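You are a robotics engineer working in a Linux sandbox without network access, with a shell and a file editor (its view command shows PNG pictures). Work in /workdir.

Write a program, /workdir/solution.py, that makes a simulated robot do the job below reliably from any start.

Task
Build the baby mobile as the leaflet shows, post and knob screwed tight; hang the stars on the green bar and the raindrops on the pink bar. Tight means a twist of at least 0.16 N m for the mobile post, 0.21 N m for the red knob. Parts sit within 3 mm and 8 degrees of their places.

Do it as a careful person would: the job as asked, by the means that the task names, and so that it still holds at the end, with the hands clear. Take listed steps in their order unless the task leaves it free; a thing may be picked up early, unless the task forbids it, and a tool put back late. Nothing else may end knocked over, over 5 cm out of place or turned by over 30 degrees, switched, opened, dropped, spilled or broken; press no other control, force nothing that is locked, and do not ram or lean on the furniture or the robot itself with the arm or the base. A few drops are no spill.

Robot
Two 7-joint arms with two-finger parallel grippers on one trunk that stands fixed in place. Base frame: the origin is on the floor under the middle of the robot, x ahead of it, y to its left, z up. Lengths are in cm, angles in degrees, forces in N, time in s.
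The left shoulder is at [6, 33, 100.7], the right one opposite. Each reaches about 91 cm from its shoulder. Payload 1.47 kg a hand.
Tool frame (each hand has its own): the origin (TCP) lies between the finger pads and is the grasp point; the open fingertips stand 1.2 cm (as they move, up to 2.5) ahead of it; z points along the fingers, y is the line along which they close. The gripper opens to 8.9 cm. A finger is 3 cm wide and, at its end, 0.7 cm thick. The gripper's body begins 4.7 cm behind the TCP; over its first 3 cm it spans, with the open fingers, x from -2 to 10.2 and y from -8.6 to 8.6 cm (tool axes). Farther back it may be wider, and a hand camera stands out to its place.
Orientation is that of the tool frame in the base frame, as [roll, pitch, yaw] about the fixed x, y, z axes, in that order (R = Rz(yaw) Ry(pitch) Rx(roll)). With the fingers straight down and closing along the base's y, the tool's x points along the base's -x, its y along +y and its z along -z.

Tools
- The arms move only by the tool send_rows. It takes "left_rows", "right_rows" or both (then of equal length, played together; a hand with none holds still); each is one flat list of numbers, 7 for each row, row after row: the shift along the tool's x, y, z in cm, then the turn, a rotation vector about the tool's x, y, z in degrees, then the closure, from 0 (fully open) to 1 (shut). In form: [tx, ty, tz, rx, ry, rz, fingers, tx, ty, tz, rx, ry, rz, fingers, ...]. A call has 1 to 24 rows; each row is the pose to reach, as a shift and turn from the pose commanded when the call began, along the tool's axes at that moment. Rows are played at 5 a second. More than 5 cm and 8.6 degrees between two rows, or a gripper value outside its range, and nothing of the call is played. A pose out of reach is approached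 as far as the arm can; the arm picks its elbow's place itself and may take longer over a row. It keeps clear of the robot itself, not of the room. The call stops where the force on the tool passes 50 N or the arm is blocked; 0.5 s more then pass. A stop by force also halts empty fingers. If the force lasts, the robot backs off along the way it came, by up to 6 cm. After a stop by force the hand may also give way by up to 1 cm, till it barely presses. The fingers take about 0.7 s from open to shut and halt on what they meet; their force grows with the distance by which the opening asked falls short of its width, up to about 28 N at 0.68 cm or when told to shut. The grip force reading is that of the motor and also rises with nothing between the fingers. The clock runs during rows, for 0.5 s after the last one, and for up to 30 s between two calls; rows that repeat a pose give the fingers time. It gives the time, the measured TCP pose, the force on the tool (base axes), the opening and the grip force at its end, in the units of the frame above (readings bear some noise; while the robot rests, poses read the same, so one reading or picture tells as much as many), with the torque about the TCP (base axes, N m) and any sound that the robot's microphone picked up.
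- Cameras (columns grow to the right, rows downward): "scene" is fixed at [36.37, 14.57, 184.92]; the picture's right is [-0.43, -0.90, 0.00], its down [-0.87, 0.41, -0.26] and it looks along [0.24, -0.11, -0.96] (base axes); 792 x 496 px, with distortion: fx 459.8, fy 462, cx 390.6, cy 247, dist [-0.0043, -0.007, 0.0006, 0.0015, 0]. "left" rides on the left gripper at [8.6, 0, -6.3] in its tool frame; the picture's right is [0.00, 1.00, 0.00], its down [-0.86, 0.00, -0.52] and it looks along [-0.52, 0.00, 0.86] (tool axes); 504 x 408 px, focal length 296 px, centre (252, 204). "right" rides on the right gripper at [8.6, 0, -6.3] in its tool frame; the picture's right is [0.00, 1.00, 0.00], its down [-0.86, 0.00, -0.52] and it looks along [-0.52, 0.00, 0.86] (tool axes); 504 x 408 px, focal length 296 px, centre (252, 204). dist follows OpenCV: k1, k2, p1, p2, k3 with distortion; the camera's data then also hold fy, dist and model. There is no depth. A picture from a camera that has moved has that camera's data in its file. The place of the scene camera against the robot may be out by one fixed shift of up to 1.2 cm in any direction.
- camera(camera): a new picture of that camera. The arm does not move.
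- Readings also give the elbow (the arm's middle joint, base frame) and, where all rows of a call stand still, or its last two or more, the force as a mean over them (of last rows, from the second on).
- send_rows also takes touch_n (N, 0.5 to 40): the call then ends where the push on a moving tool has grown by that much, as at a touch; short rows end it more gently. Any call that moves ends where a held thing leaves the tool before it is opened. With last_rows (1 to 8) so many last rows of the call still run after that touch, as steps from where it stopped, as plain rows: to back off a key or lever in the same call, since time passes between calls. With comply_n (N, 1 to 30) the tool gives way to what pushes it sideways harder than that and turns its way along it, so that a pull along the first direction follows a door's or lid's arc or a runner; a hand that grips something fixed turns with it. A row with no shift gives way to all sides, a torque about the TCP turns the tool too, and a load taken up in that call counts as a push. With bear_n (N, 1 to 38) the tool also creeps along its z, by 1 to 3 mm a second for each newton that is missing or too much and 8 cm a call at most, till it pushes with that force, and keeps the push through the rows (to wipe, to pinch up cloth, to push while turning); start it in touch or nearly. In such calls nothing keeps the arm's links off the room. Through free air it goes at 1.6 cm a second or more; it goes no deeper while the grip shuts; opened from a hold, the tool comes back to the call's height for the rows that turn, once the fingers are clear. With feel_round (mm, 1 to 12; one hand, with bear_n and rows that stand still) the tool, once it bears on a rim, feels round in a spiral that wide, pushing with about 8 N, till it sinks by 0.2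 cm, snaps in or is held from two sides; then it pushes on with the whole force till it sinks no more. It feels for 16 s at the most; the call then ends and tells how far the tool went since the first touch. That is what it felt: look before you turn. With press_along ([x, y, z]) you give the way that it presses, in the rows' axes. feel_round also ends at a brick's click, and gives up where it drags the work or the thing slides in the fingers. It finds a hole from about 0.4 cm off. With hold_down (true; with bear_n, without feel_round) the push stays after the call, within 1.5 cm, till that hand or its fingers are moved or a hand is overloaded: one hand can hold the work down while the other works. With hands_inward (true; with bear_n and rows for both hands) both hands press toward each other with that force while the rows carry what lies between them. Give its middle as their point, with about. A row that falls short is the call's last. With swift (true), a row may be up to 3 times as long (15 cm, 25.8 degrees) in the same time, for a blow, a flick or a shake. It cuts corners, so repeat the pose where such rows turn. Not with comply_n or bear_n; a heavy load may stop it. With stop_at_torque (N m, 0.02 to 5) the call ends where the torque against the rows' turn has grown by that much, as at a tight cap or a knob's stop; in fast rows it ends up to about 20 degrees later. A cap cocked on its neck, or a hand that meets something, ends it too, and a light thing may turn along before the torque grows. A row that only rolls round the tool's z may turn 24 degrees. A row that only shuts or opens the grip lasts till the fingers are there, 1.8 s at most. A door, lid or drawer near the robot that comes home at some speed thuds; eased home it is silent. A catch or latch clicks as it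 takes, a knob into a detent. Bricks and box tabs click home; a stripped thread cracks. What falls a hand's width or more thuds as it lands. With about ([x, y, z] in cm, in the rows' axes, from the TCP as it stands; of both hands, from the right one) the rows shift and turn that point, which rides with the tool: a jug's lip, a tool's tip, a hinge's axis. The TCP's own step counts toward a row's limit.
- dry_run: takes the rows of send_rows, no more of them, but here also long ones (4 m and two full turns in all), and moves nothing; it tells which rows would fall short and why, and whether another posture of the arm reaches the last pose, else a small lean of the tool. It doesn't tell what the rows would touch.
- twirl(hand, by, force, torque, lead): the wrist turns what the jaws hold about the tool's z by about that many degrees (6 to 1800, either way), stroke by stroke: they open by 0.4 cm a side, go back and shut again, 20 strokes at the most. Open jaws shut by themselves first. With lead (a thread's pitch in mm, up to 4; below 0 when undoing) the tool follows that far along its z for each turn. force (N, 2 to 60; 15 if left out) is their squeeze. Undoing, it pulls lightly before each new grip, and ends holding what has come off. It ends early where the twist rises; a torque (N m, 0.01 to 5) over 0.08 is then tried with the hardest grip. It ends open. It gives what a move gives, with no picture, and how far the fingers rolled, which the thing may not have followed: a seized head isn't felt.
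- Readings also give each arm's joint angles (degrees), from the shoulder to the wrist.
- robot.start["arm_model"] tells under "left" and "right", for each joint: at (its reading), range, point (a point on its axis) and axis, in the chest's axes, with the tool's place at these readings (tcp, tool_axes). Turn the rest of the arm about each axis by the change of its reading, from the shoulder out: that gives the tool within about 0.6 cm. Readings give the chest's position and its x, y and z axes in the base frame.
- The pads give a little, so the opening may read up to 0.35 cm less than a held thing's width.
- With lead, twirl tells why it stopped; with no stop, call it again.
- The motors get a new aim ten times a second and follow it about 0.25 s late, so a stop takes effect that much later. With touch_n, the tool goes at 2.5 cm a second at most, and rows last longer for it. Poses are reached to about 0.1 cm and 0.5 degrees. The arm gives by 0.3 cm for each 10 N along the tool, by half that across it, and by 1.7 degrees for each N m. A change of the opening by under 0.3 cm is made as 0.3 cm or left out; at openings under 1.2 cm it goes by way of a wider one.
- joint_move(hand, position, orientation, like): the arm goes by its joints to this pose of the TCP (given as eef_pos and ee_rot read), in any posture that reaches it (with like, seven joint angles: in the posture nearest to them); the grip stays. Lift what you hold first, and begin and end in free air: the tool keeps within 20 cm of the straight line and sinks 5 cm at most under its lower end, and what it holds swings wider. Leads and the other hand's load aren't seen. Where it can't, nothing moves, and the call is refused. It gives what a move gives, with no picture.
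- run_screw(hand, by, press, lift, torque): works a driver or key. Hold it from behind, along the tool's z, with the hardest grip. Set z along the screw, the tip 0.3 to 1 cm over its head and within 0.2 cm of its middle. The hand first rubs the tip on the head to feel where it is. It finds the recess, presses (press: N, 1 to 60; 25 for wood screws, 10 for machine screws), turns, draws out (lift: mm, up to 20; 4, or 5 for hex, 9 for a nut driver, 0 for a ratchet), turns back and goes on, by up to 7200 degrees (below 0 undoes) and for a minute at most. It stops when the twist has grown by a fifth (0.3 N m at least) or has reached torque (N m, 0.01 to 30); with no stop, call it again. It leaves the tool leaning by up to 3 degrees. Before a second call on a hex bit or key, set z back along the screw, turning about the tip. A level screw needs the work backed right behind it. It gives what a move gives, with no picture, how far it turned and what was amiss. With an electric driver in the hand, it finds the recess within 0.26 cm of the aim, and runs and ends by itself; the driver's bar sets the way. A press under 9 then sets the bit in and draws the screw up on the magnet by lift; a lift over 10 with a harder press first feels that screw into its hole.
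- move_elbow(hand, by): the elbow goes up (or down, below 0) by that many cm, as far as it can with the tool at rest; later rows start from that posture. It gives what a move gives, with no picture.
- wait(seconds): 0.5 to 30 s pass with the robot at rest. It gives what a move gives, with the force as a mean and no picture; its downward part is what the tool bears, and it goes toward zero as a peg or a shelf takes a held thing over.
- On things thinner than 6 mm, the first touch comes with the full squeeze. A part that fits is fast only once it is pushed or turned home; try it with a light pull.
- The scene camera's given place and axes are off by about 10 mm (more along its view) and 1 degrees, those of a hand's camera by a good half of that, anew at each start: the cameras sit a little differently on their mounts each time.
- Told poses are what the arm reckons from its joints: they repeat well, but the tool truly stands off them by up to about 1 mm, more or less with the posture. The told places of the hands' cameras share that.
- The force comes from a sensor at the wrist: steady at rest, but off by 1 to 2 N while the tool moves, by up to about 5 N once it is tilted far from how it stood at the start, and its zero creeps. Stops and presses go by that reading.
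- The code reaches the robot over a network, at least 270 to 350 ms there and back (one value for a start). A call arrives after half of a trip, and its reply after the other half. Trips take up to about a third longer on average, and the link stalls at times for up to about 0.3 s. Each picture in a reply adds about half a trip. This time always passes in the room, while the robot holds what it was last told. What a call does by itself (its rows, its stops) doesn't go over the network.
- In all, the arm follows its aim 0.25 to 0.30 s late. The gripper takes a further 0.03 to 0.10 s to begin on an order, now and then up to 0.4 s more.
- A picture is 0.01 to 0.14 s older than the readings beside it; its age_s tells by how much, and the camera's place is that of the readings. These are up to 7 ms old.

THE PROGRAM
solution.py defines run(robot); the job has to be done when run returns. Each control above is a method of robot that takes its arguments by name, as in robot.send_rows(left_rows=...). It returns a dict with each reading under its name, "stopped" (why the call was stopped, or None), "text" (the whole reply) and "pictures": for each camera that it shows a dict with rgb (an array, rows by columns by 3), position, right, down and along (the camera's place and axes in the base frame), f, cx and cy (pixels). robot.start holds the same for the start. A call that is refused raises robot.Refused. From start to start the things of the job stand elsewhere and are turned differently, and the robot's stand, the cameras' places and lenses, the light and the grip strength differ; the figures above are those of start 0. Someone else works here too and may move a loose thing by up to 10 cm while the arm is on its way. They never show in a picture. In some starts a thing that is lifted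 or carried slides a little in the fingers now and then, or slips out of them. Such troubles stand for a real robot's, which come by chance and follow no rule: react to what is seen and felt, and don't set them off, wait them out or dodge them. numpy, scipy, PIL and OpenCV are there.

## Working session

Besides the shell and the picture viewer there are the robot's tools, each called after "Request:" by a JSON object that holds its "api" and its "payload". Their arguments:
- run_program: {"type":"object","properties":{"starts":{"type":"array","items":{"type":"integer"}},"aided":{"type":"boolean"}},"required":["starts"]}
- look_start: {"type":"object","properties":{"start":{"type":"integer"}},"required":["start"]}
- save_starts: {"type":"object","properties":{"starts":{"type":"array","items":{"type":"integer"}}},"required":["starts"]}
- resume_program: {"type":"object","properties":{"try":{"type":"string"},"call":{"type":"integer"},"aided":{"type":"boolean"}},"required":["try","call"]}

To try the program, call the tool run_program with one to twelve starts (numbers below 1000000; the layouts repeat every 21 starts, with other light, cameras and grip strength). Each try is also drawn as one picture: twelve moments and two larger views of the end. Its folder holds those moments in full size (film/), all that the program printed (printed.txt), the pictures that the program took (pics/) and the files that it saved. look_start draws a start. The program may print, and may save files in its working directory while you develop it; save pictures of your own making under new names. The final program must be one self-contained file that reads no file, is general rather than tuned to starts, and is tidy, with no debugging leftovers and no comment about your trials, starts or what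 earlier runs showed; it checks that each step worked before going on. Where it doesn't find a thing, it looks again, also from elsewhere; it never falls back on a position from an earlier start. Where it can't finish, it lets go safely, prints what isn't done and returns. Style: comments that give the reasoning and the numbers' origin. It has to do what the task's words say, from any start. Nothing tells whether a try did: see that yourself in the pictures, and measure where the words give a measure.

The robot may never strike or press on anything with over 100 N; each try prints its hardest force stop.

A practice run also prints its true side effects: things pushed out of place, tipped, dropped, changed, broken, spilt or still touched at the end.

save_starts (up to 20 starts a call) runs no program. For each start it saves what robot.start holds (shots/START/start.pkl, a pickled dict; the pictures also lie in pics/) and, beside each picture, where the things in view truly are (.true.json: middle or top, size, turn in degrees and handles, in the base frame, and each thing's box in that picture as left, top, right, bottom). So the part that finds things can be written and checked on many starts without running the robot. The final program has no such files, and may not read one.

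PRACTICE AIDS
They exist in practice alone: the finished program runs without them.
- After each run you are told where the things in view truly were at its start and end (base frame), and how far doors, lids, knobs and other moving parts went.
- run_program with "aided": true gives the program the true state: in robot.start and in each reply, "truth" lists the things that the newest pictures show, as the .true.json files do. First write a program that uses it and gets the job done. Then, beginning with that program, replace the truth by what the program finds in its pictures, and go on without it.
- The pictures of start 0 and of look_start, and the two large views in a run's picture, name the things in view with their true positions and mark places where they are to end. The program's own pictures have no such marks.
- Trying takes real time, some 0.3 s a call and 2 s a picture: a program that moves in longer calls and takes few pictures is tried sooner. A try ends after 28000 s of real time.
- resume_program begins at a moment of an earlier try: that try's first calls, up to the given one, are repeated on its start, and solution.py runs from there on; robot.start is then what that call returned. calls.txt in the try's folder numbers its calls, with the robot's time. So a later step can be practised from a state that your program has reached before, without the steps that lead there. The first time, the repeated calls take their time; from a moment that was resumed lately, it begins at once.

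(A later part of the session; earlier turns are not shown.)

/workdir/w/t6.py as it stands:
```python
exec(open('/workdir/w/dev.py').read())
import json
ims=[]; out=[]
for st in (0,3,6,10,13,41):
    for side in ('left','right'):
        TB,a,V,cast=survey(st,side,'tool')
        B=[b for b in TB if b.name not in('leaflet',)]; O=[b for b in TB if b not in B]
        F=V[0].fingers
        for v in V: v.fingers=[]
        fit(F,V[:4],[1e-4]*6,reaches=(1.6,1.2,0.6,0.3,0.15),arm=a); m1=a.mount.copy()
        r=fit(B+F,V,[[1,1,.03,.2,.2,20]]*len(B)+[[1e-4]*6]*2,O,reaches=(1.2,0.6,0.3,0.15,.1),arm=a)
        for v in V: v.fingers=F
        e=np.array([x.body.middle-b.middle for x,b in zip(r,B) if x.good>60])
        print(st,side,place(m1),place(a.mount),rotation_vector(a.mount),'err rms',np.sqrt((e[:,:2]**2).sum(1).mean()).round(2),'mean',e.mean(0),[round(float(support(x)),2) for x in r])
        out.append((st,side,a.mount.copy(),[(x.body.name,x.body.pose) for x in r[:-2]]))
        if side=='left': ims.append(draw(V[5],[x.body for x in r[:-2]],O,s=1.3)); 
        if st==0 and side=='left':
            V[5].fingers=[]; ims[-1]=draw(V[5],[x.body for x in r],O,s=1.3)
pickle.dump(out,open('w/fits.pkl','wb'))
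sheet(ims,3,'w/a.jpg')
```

View /workdir/w/a.jpg

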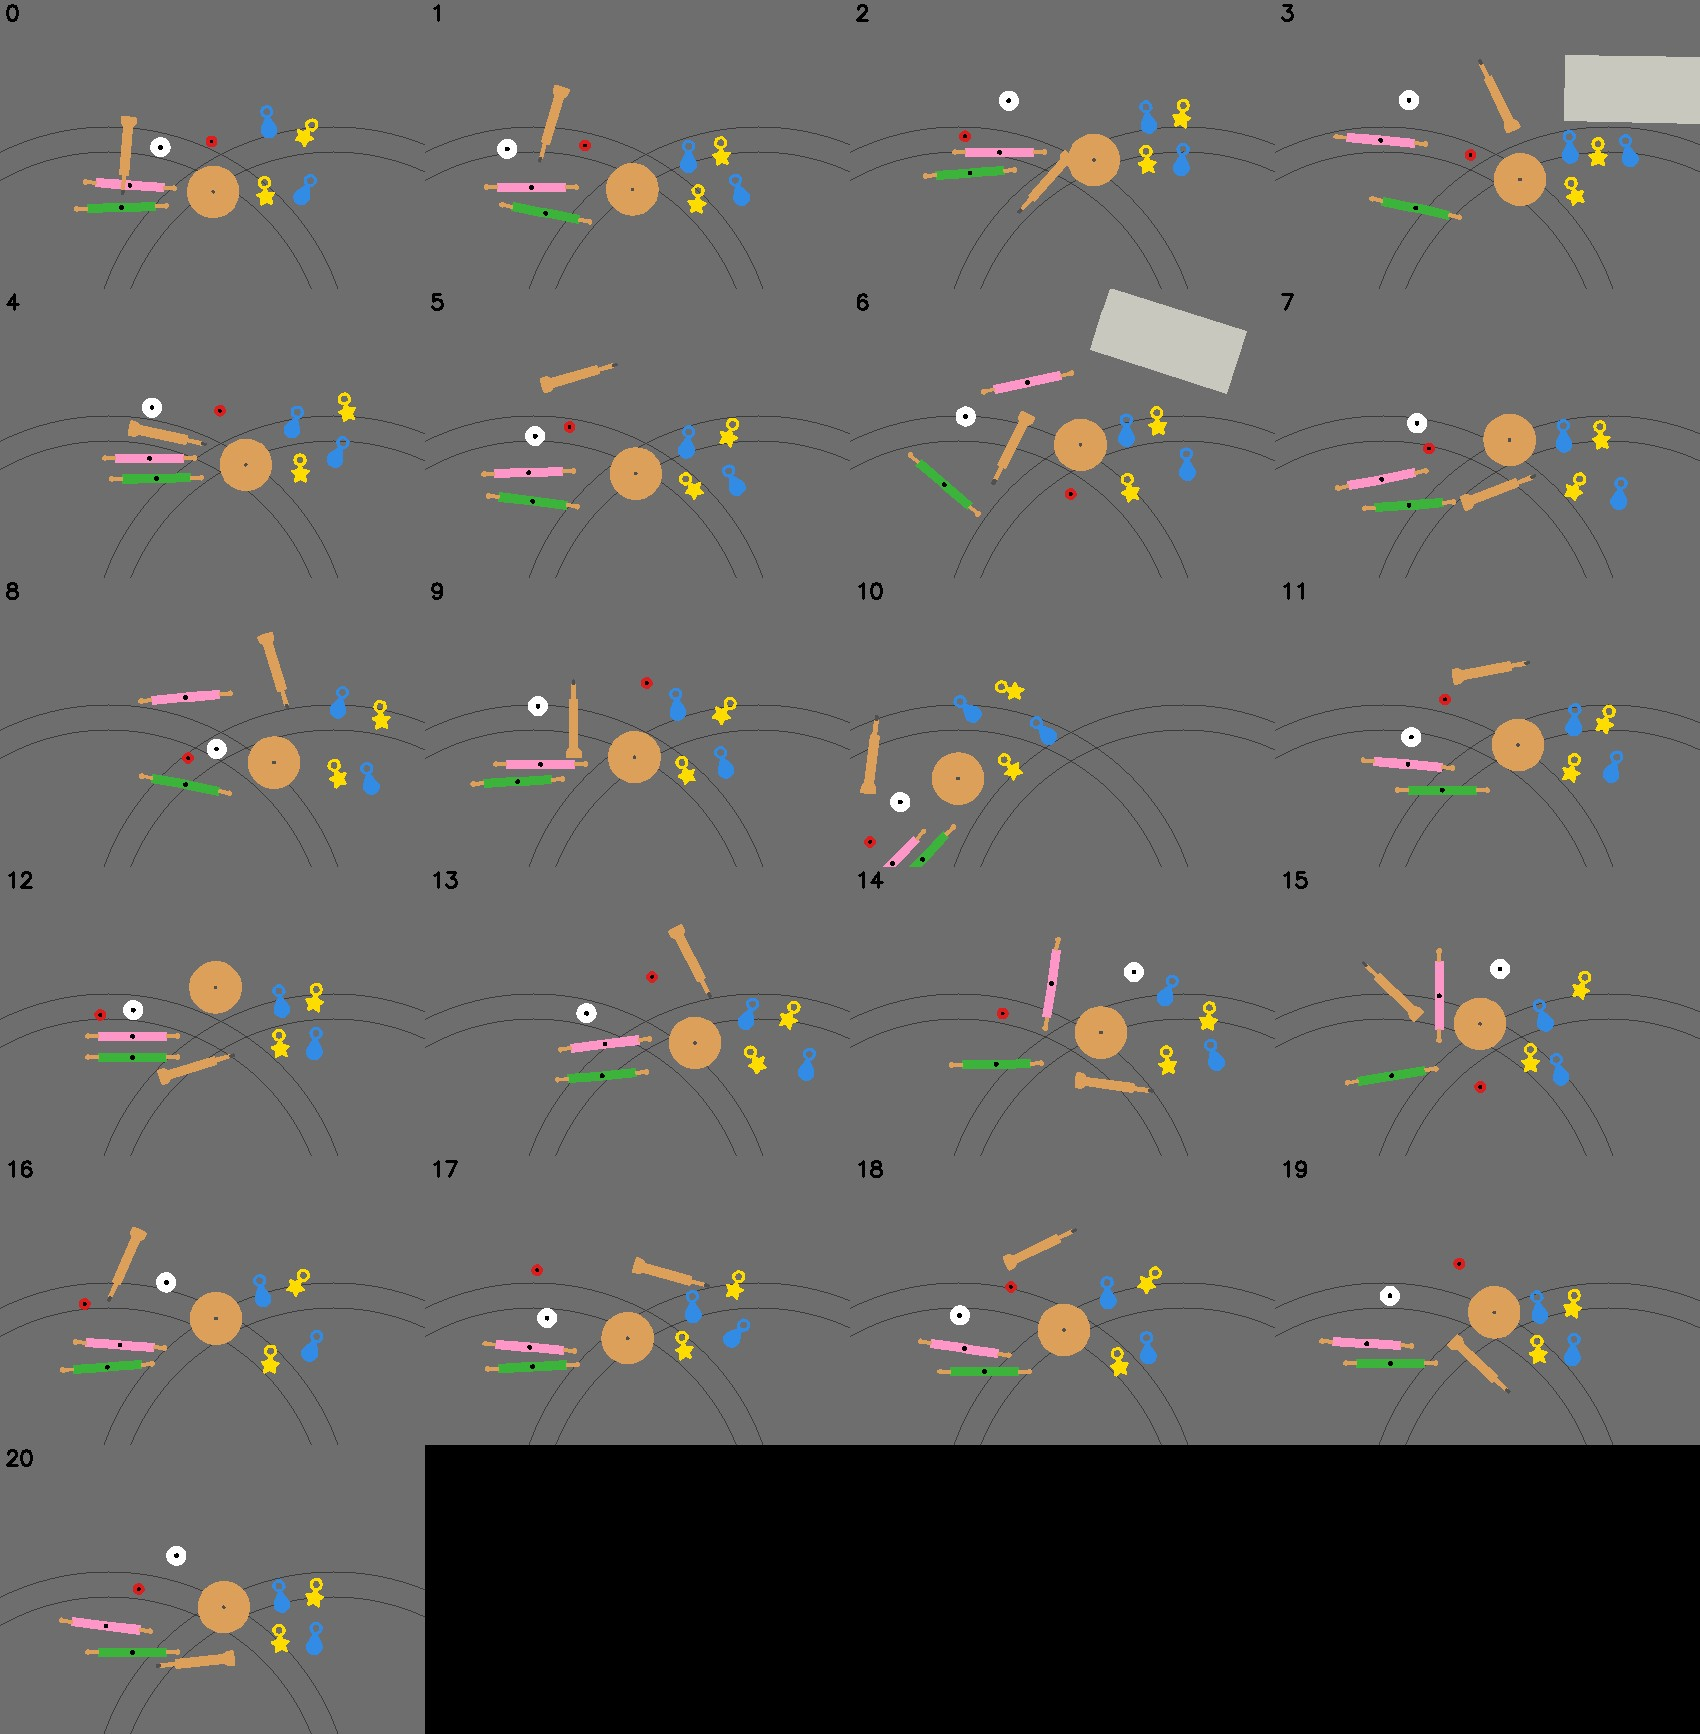

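```bash
cd /workdir; export OMP_NUM_THREADS=1; sed "s/'tool')/'cam')/; s/w\/fits.pkl/w\/fits_cam.pkl/" w/t6.py > w/t6b.py; (python w/t6b.py | cut -c1-220 > w/o1.txt &); python w/t6.py | cut -c1-220; sleep 1; echo; cat w/o1.txt; head -20 runs/014_start3/printed.txt | cut -c1-150
```

```text
0 left [ 0.66  0.1  -0.6 ] [ 0.7   0.09 -0.6 ] [-0.09 -0.24 -0.72] err rms 0.12 mean [ 0.06 -0.02  0.  ] [0.98, 0.87, 0.96, 0.95, 0.87, 0.9, 0.94, 0.91, 0.95, 0.96, 0.93, 0.96]
0 right [ 0.28  0.34 -0.41] [ 0.27  0.47 -0.48] [ 0.99 -0.18 -0.79] err rms 0.13 mean [ 0.02  0.04 -0.01] [0.95, 0.72, 0.87, 0.94, 0.85, 0.86, 0.93, 0.95, 0.87, 0.94, 0.99, 0.89]
3 left [-0.24  0.25 -0.56] [-0.26  0.34 -0.61] [0.55 0.18 0.1 ] err rms 0.21 mean [ 0.03  0.13 -0.  ] [0.95, 0.79, 0.97, 0.97, 0.92, 0.89, 0.77, 0.95, 0.96, 0.99, 0.89, 0.99]
3 right [-0.38  0.54  0.72] [-0.32  0.53  0.71] [ 0.03 -0.51  0.29] err rms 0.15 mean [ 0.02 -0.04 -0.  ] [0.97, 0.78, 0.92, 0.81, 0.86, 0.88, 0.92, 0.95, 0.98, 0.98, 0.98, 0.89]
6 left [0.13 0.71 0.51] [0.15 0.76 0.48] [ 0.28 -0.1   0.08] err rms 0.1 mean [-0.    0.02 -0.01] [0.92, 0.75, 0.93, 0.95, 0.92, 0.91, 0.0, 0.94, 0.96, 0.99, 0.93, 0.97]
6 right [-0.04  0.42  0.59] [0.02 0.45 0.57] [ 0.29 -0.54 -0.21] err rms 0.19 mean [ 0.05 -0.17  0.  ] [0.93, 0.82, 0.55, 0.93, 0.86, 0.9, 0.96, 0.94, 0.86, 0.98, 0.99, 0.9]
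10 left [ 0.09 -0.07  1.22] [ 0.09 -0.06  1.19] [ 0.44 -0.14 -0.57] err rms 0.11 mean [-0.02  0.05  0.  ] [0.95, 0.85, 0.96, 0.93, 0.92, 0.91, 0.0, 0.9, 0.98, 0.97, 0.81, 0.91]
10 right [0.06 0.72 1.01] [0.03 0.79 0.99] [ 0.42  0.08 -0.45] err rms 0.14 mean [0.02 0.04 0.  ] [0.75, 0.72, 0.88, 0.53, 0.91, 0.51, 0.93, 0.93, 0.56, 0.88, 0.88, 0.77]
13 left [-0.07 -0.44 -0.06] [-0.06 -0.42 -0.08] [0.46 0.08 0.24] err rms 0.15 mean [ 0.03 -0.09  0.01] [0.88, 0.81, 0.91, 0.95, 0.85, 0.88, 0.13, 0.91, 0.86, 0.95, 0.86, 0.92]
13 right [ 0.04  0.28 -0.97] [ 0.02  0.27 -0.97] [-0.2   0.05 -0.09] err rms 0.13 mean [ 0.05 -0.04  0.  ] [0.97, 0.82, 0.88, 0.96, 0.87, 0.87, 0.91, 0.95, 0.93, 0.83, 0.97, 0.89]
41 left [ 0.08 -0.02  0.79] [0.13 0.02 0.76] [ 0.64 -0.2   0.53] err rms 0.16 mean [0.1  0.   0.01] [0.89, 0.74, 0.95, 0.89, 0.91, 0.86, 0.82, 0.94, 0.84, 0.97, 0.89, 0.96]
41 right [-0.23  0.28 -0.62] [-0.31  0.28 -0.62] [0.05 0.48 0.22] err rms 0.16 mean [0.04 0.09 0.  ] [0.96, 0.78, 0.93, 0.91, 0.85, 0.85, 0.91, 0.96, 0.99, 0.91, 0.95, 0.91]

0 left [ 0.66  0.1  -0.6 ] [ 0.71  0.08 -0.6 ] [-0.15 -0.26 -0.62] err rms 0.12 mean [-0.02 -0.03  0.  ] [0.98, 0.87, 0.97, 0.95, 0.88, 0.9, 0.95, 0.93, 0.95, 0.98, 0.93, 0.96]
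0 right [ 0.28  0.34 -0.41] [ 0.31  0.46 -0.47] [ 0.97 -0.31 -0.72] err rms 0.08 mean [ 0.03 -0.02 -0.  ] [0.95, 0.73, 0.88, 0.94, 0.85, 0.86, 0.94, 0.95, 0.84, 0.96, 0.98, 0.89]
3 left [-0.24  0.25 -0.56] [-0.24  0.34 -0.62] [0.54 0.12 0.16] err rms 0.2 mean [ 0.09  0.12 -0.01] [0.94, 0.77, 0.97, 0.97, 0.91, 0.89, 0.77, 0.96, 0.96, 0.99, 0.89, 0.99]
3 right [-0.38  0.54  0.72] [-0.33  0.53  0.71] [ 0.05 -0.49  0.21] err rms 0.14 mean [-0.02 -0.   -0.  ] [0.98, 0.78, 0.92, 0.82, 0.87, 0.88, 0.93, 0.95, 0.98, 0.97, 0.98, 0.89]
6 left [0.13 0.71 0.51] [0.15 0.74 0.49] [ 0.12 -0.11  0.13] err rms 0.11 mean [-0.02 -0.07 -0.01] [0.94, 0.79, 0.93, 0.95, 0.89, 0.89, 0.0, 0.9, 0.96, 0.98, 0.93, 0.97]
6 right [-0.04  0.42  0.59] [0.02 0.45 0.57] [ 0.29 -0.53 -0.21] err rms 0.19 mean [ 0.06 -0.15  0.  ] [0.94, 0.83, 0.55, 0.92, 0.86, 0.88, 0.96, 0.95, 0.87, 0.98, 0.99, 0.9]
10 left [ 0.09 -0.07  1.22] [ 0.09 -0.06  1.19] [ 0.43 -0.14 -0.57] err rms 0.15 mean [0.07 0.08 0.  ] [0.94, 0.84, 0.96, 0.94, 0.93, 0.91, 0.0, 0.94, 0.97, 0.97, 0.81, 0.91]
10 right [0.06 0.72 1.01] [-0.    0.71  1.02] [-0.16  0.24 -0.47] err rms 0.34 mean [ 0.07  0.26 -0.  ] [0.77, 0.77, 0.85, 0.51, 0.89, 0.55, 0.95, 0.93, 0.62, 0.88, 0.88, 0.78]
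13 left [-0.07 -0.44 -0.06] [-0.08 -0.41 -0.08] [0.48 0.13 0.11] err rms 0.11 mean [0.05 0.01 0.01] [0.9, 0.81, 0.94, 0.97, 0.88, 0.87, 0.14, 0.93, 0.88, 0.95, 0.86, 0.92]
13 right [ 0.04  0.28 -0.97] [ 0.02  0.27 -0.98] [-0.18  0.04 -0.08] err rms 0.1 mean [-0.   -0.02  0.  ] [0.98, 0.82, 0.89, 0.96, 0.9, 0.89, 0.92, 0.95, 0.93, 0.94, 0.97, 0.88]
41 left [ 0.08 -0.02  0.79] [0.12 0.03 0.76] [ 0.68 -0.14  0.46] err rms 0.21 mean [ 0.17 -0.01  0.01] [0.89, 0.81, 0.95, 0.89, 0.9, 0.84, 0.8, 0.94, 0.84, 0.97, 0.89, 0.96]
41 right [-0.23  0.28 -0.62] [-0.33  0.29 -0.63] [0.09 0.56 0.22] err rms 0.18 mean [0.05 0.1  0.  ] [0.96, 0.76, 0.94, 0.92, 0.87, 0.87, 0.91, 0.96, 0.98, 0.9, 0.95, 0.91]
left [-23.7 -36.5  -0.2 137.6  -0.1  78.9  -2. ] [ 32.97  44.99 103.74]
right [-24.7 -36.5   0.4 137.7   0.4  78.7  -2.4] [ 32.97 -45.04 103.68]
left0 [ 8.56 -0.03 -6.36] [-0.517, -0.0006, 0.8559] [   9.9   26.1   13.6   82.2   -6.    72.2 -146.2]
left1 [ 8.64 -0.05 -6.36] [-0.5166, -0.0012, 0.8562] [ 20.4  25.5   0.1  82.4  -0.1  71.9 -49.5]
left2 [ 8.7   0.08 -6.41] [-0.5174, -0.0029, 0.8558] [ 30.7  26.1 -13.4  82.3   6.2  72.3  46.6]
left3 [ 8.6   0.08 -6.39] [-0.5168, -0.0019, 0.8561] [ 43.1  28.7 -30.2  81.7  14.6  73.5 141.7]
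left4 [ 8.64  0.09 -6.36] [-0.5179, -0.0008, 0.8554] [ 50.4  32.6 -21.9  92.6  13.5  57.4 131.5]
left5 [ 8.72 -0.01 -6.39] [-0.5176, 0.0016, 0.8557] [36.2 30.7 -4.4 93.1  2.5 56.1 43.2]
left6 [ 8.64 -0.07 -6.39] [-0.5176, 0.0017, 0.8556] [ 22.7  31.1  12.   93.2  -7.4  56.1 -40.8]
left7 [ 8.54 -0.03 -6.32] [-0.5148, 0.0029, 0.8573] [  10.7   33.3   27.1   93.   -17.1   57.5 -129.8]
[-21.9 -36.7  -1.8 137.9  -0.8  78.5  -1.5]
right0 [ 8.61  0.03 -6.38] [-0.5178, 0.0012, 0.8555] [ -3.1  27.6  25.7  82.4 -12.3  72.9 157.6]
right1 [ 8.54 -0.03 -6.33] [-0.5184, -0.0001, 0.8551] [-16.   32.5  44.3  81.4 -22.7  75.6  63.1]
right2 [ 8.63  0.05 -6.35] [-0.5156, -0.0029, 0.8569] [-25.6  40.2  61.7  80.7 -35.4  80.  -30.1]
right3 [ 8.68  0.09 -6.38] [-0.5179, -0.0012, 0.8554] [ -30.7   49.9   76.1   79.6  -48.1   86.3 -124.3]
right4 [ 8.64 -0.01 -6.37] [-0.5176, 0.0018, 0.8557] [ -19.5   56.2   70.2   88.6  -54.2   74.7 -109.9]
right5 [ 8.68 -0.07 -6.39] [-0.5173, 0.0012, 0.8557] [-14.1  46.7  57.6  90.  -42.   67.3 -20.1]
right6 [ 8.63  0.05 -6.37] [-0.518, -0.0017, 0.8555] [ -5.3  39.1  43.2  91.2 -29.5  61.8  63.1]
right7 [ 8.57  0.02 -6.35] [-0.5163, 0.0036, 0.8565] [  7.3  33.8  26.   91.8 -16.7  58.5 151. ]
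[-21.3 -36.1  -2.3 137.5  -1.1  78.4  -1.6]
```

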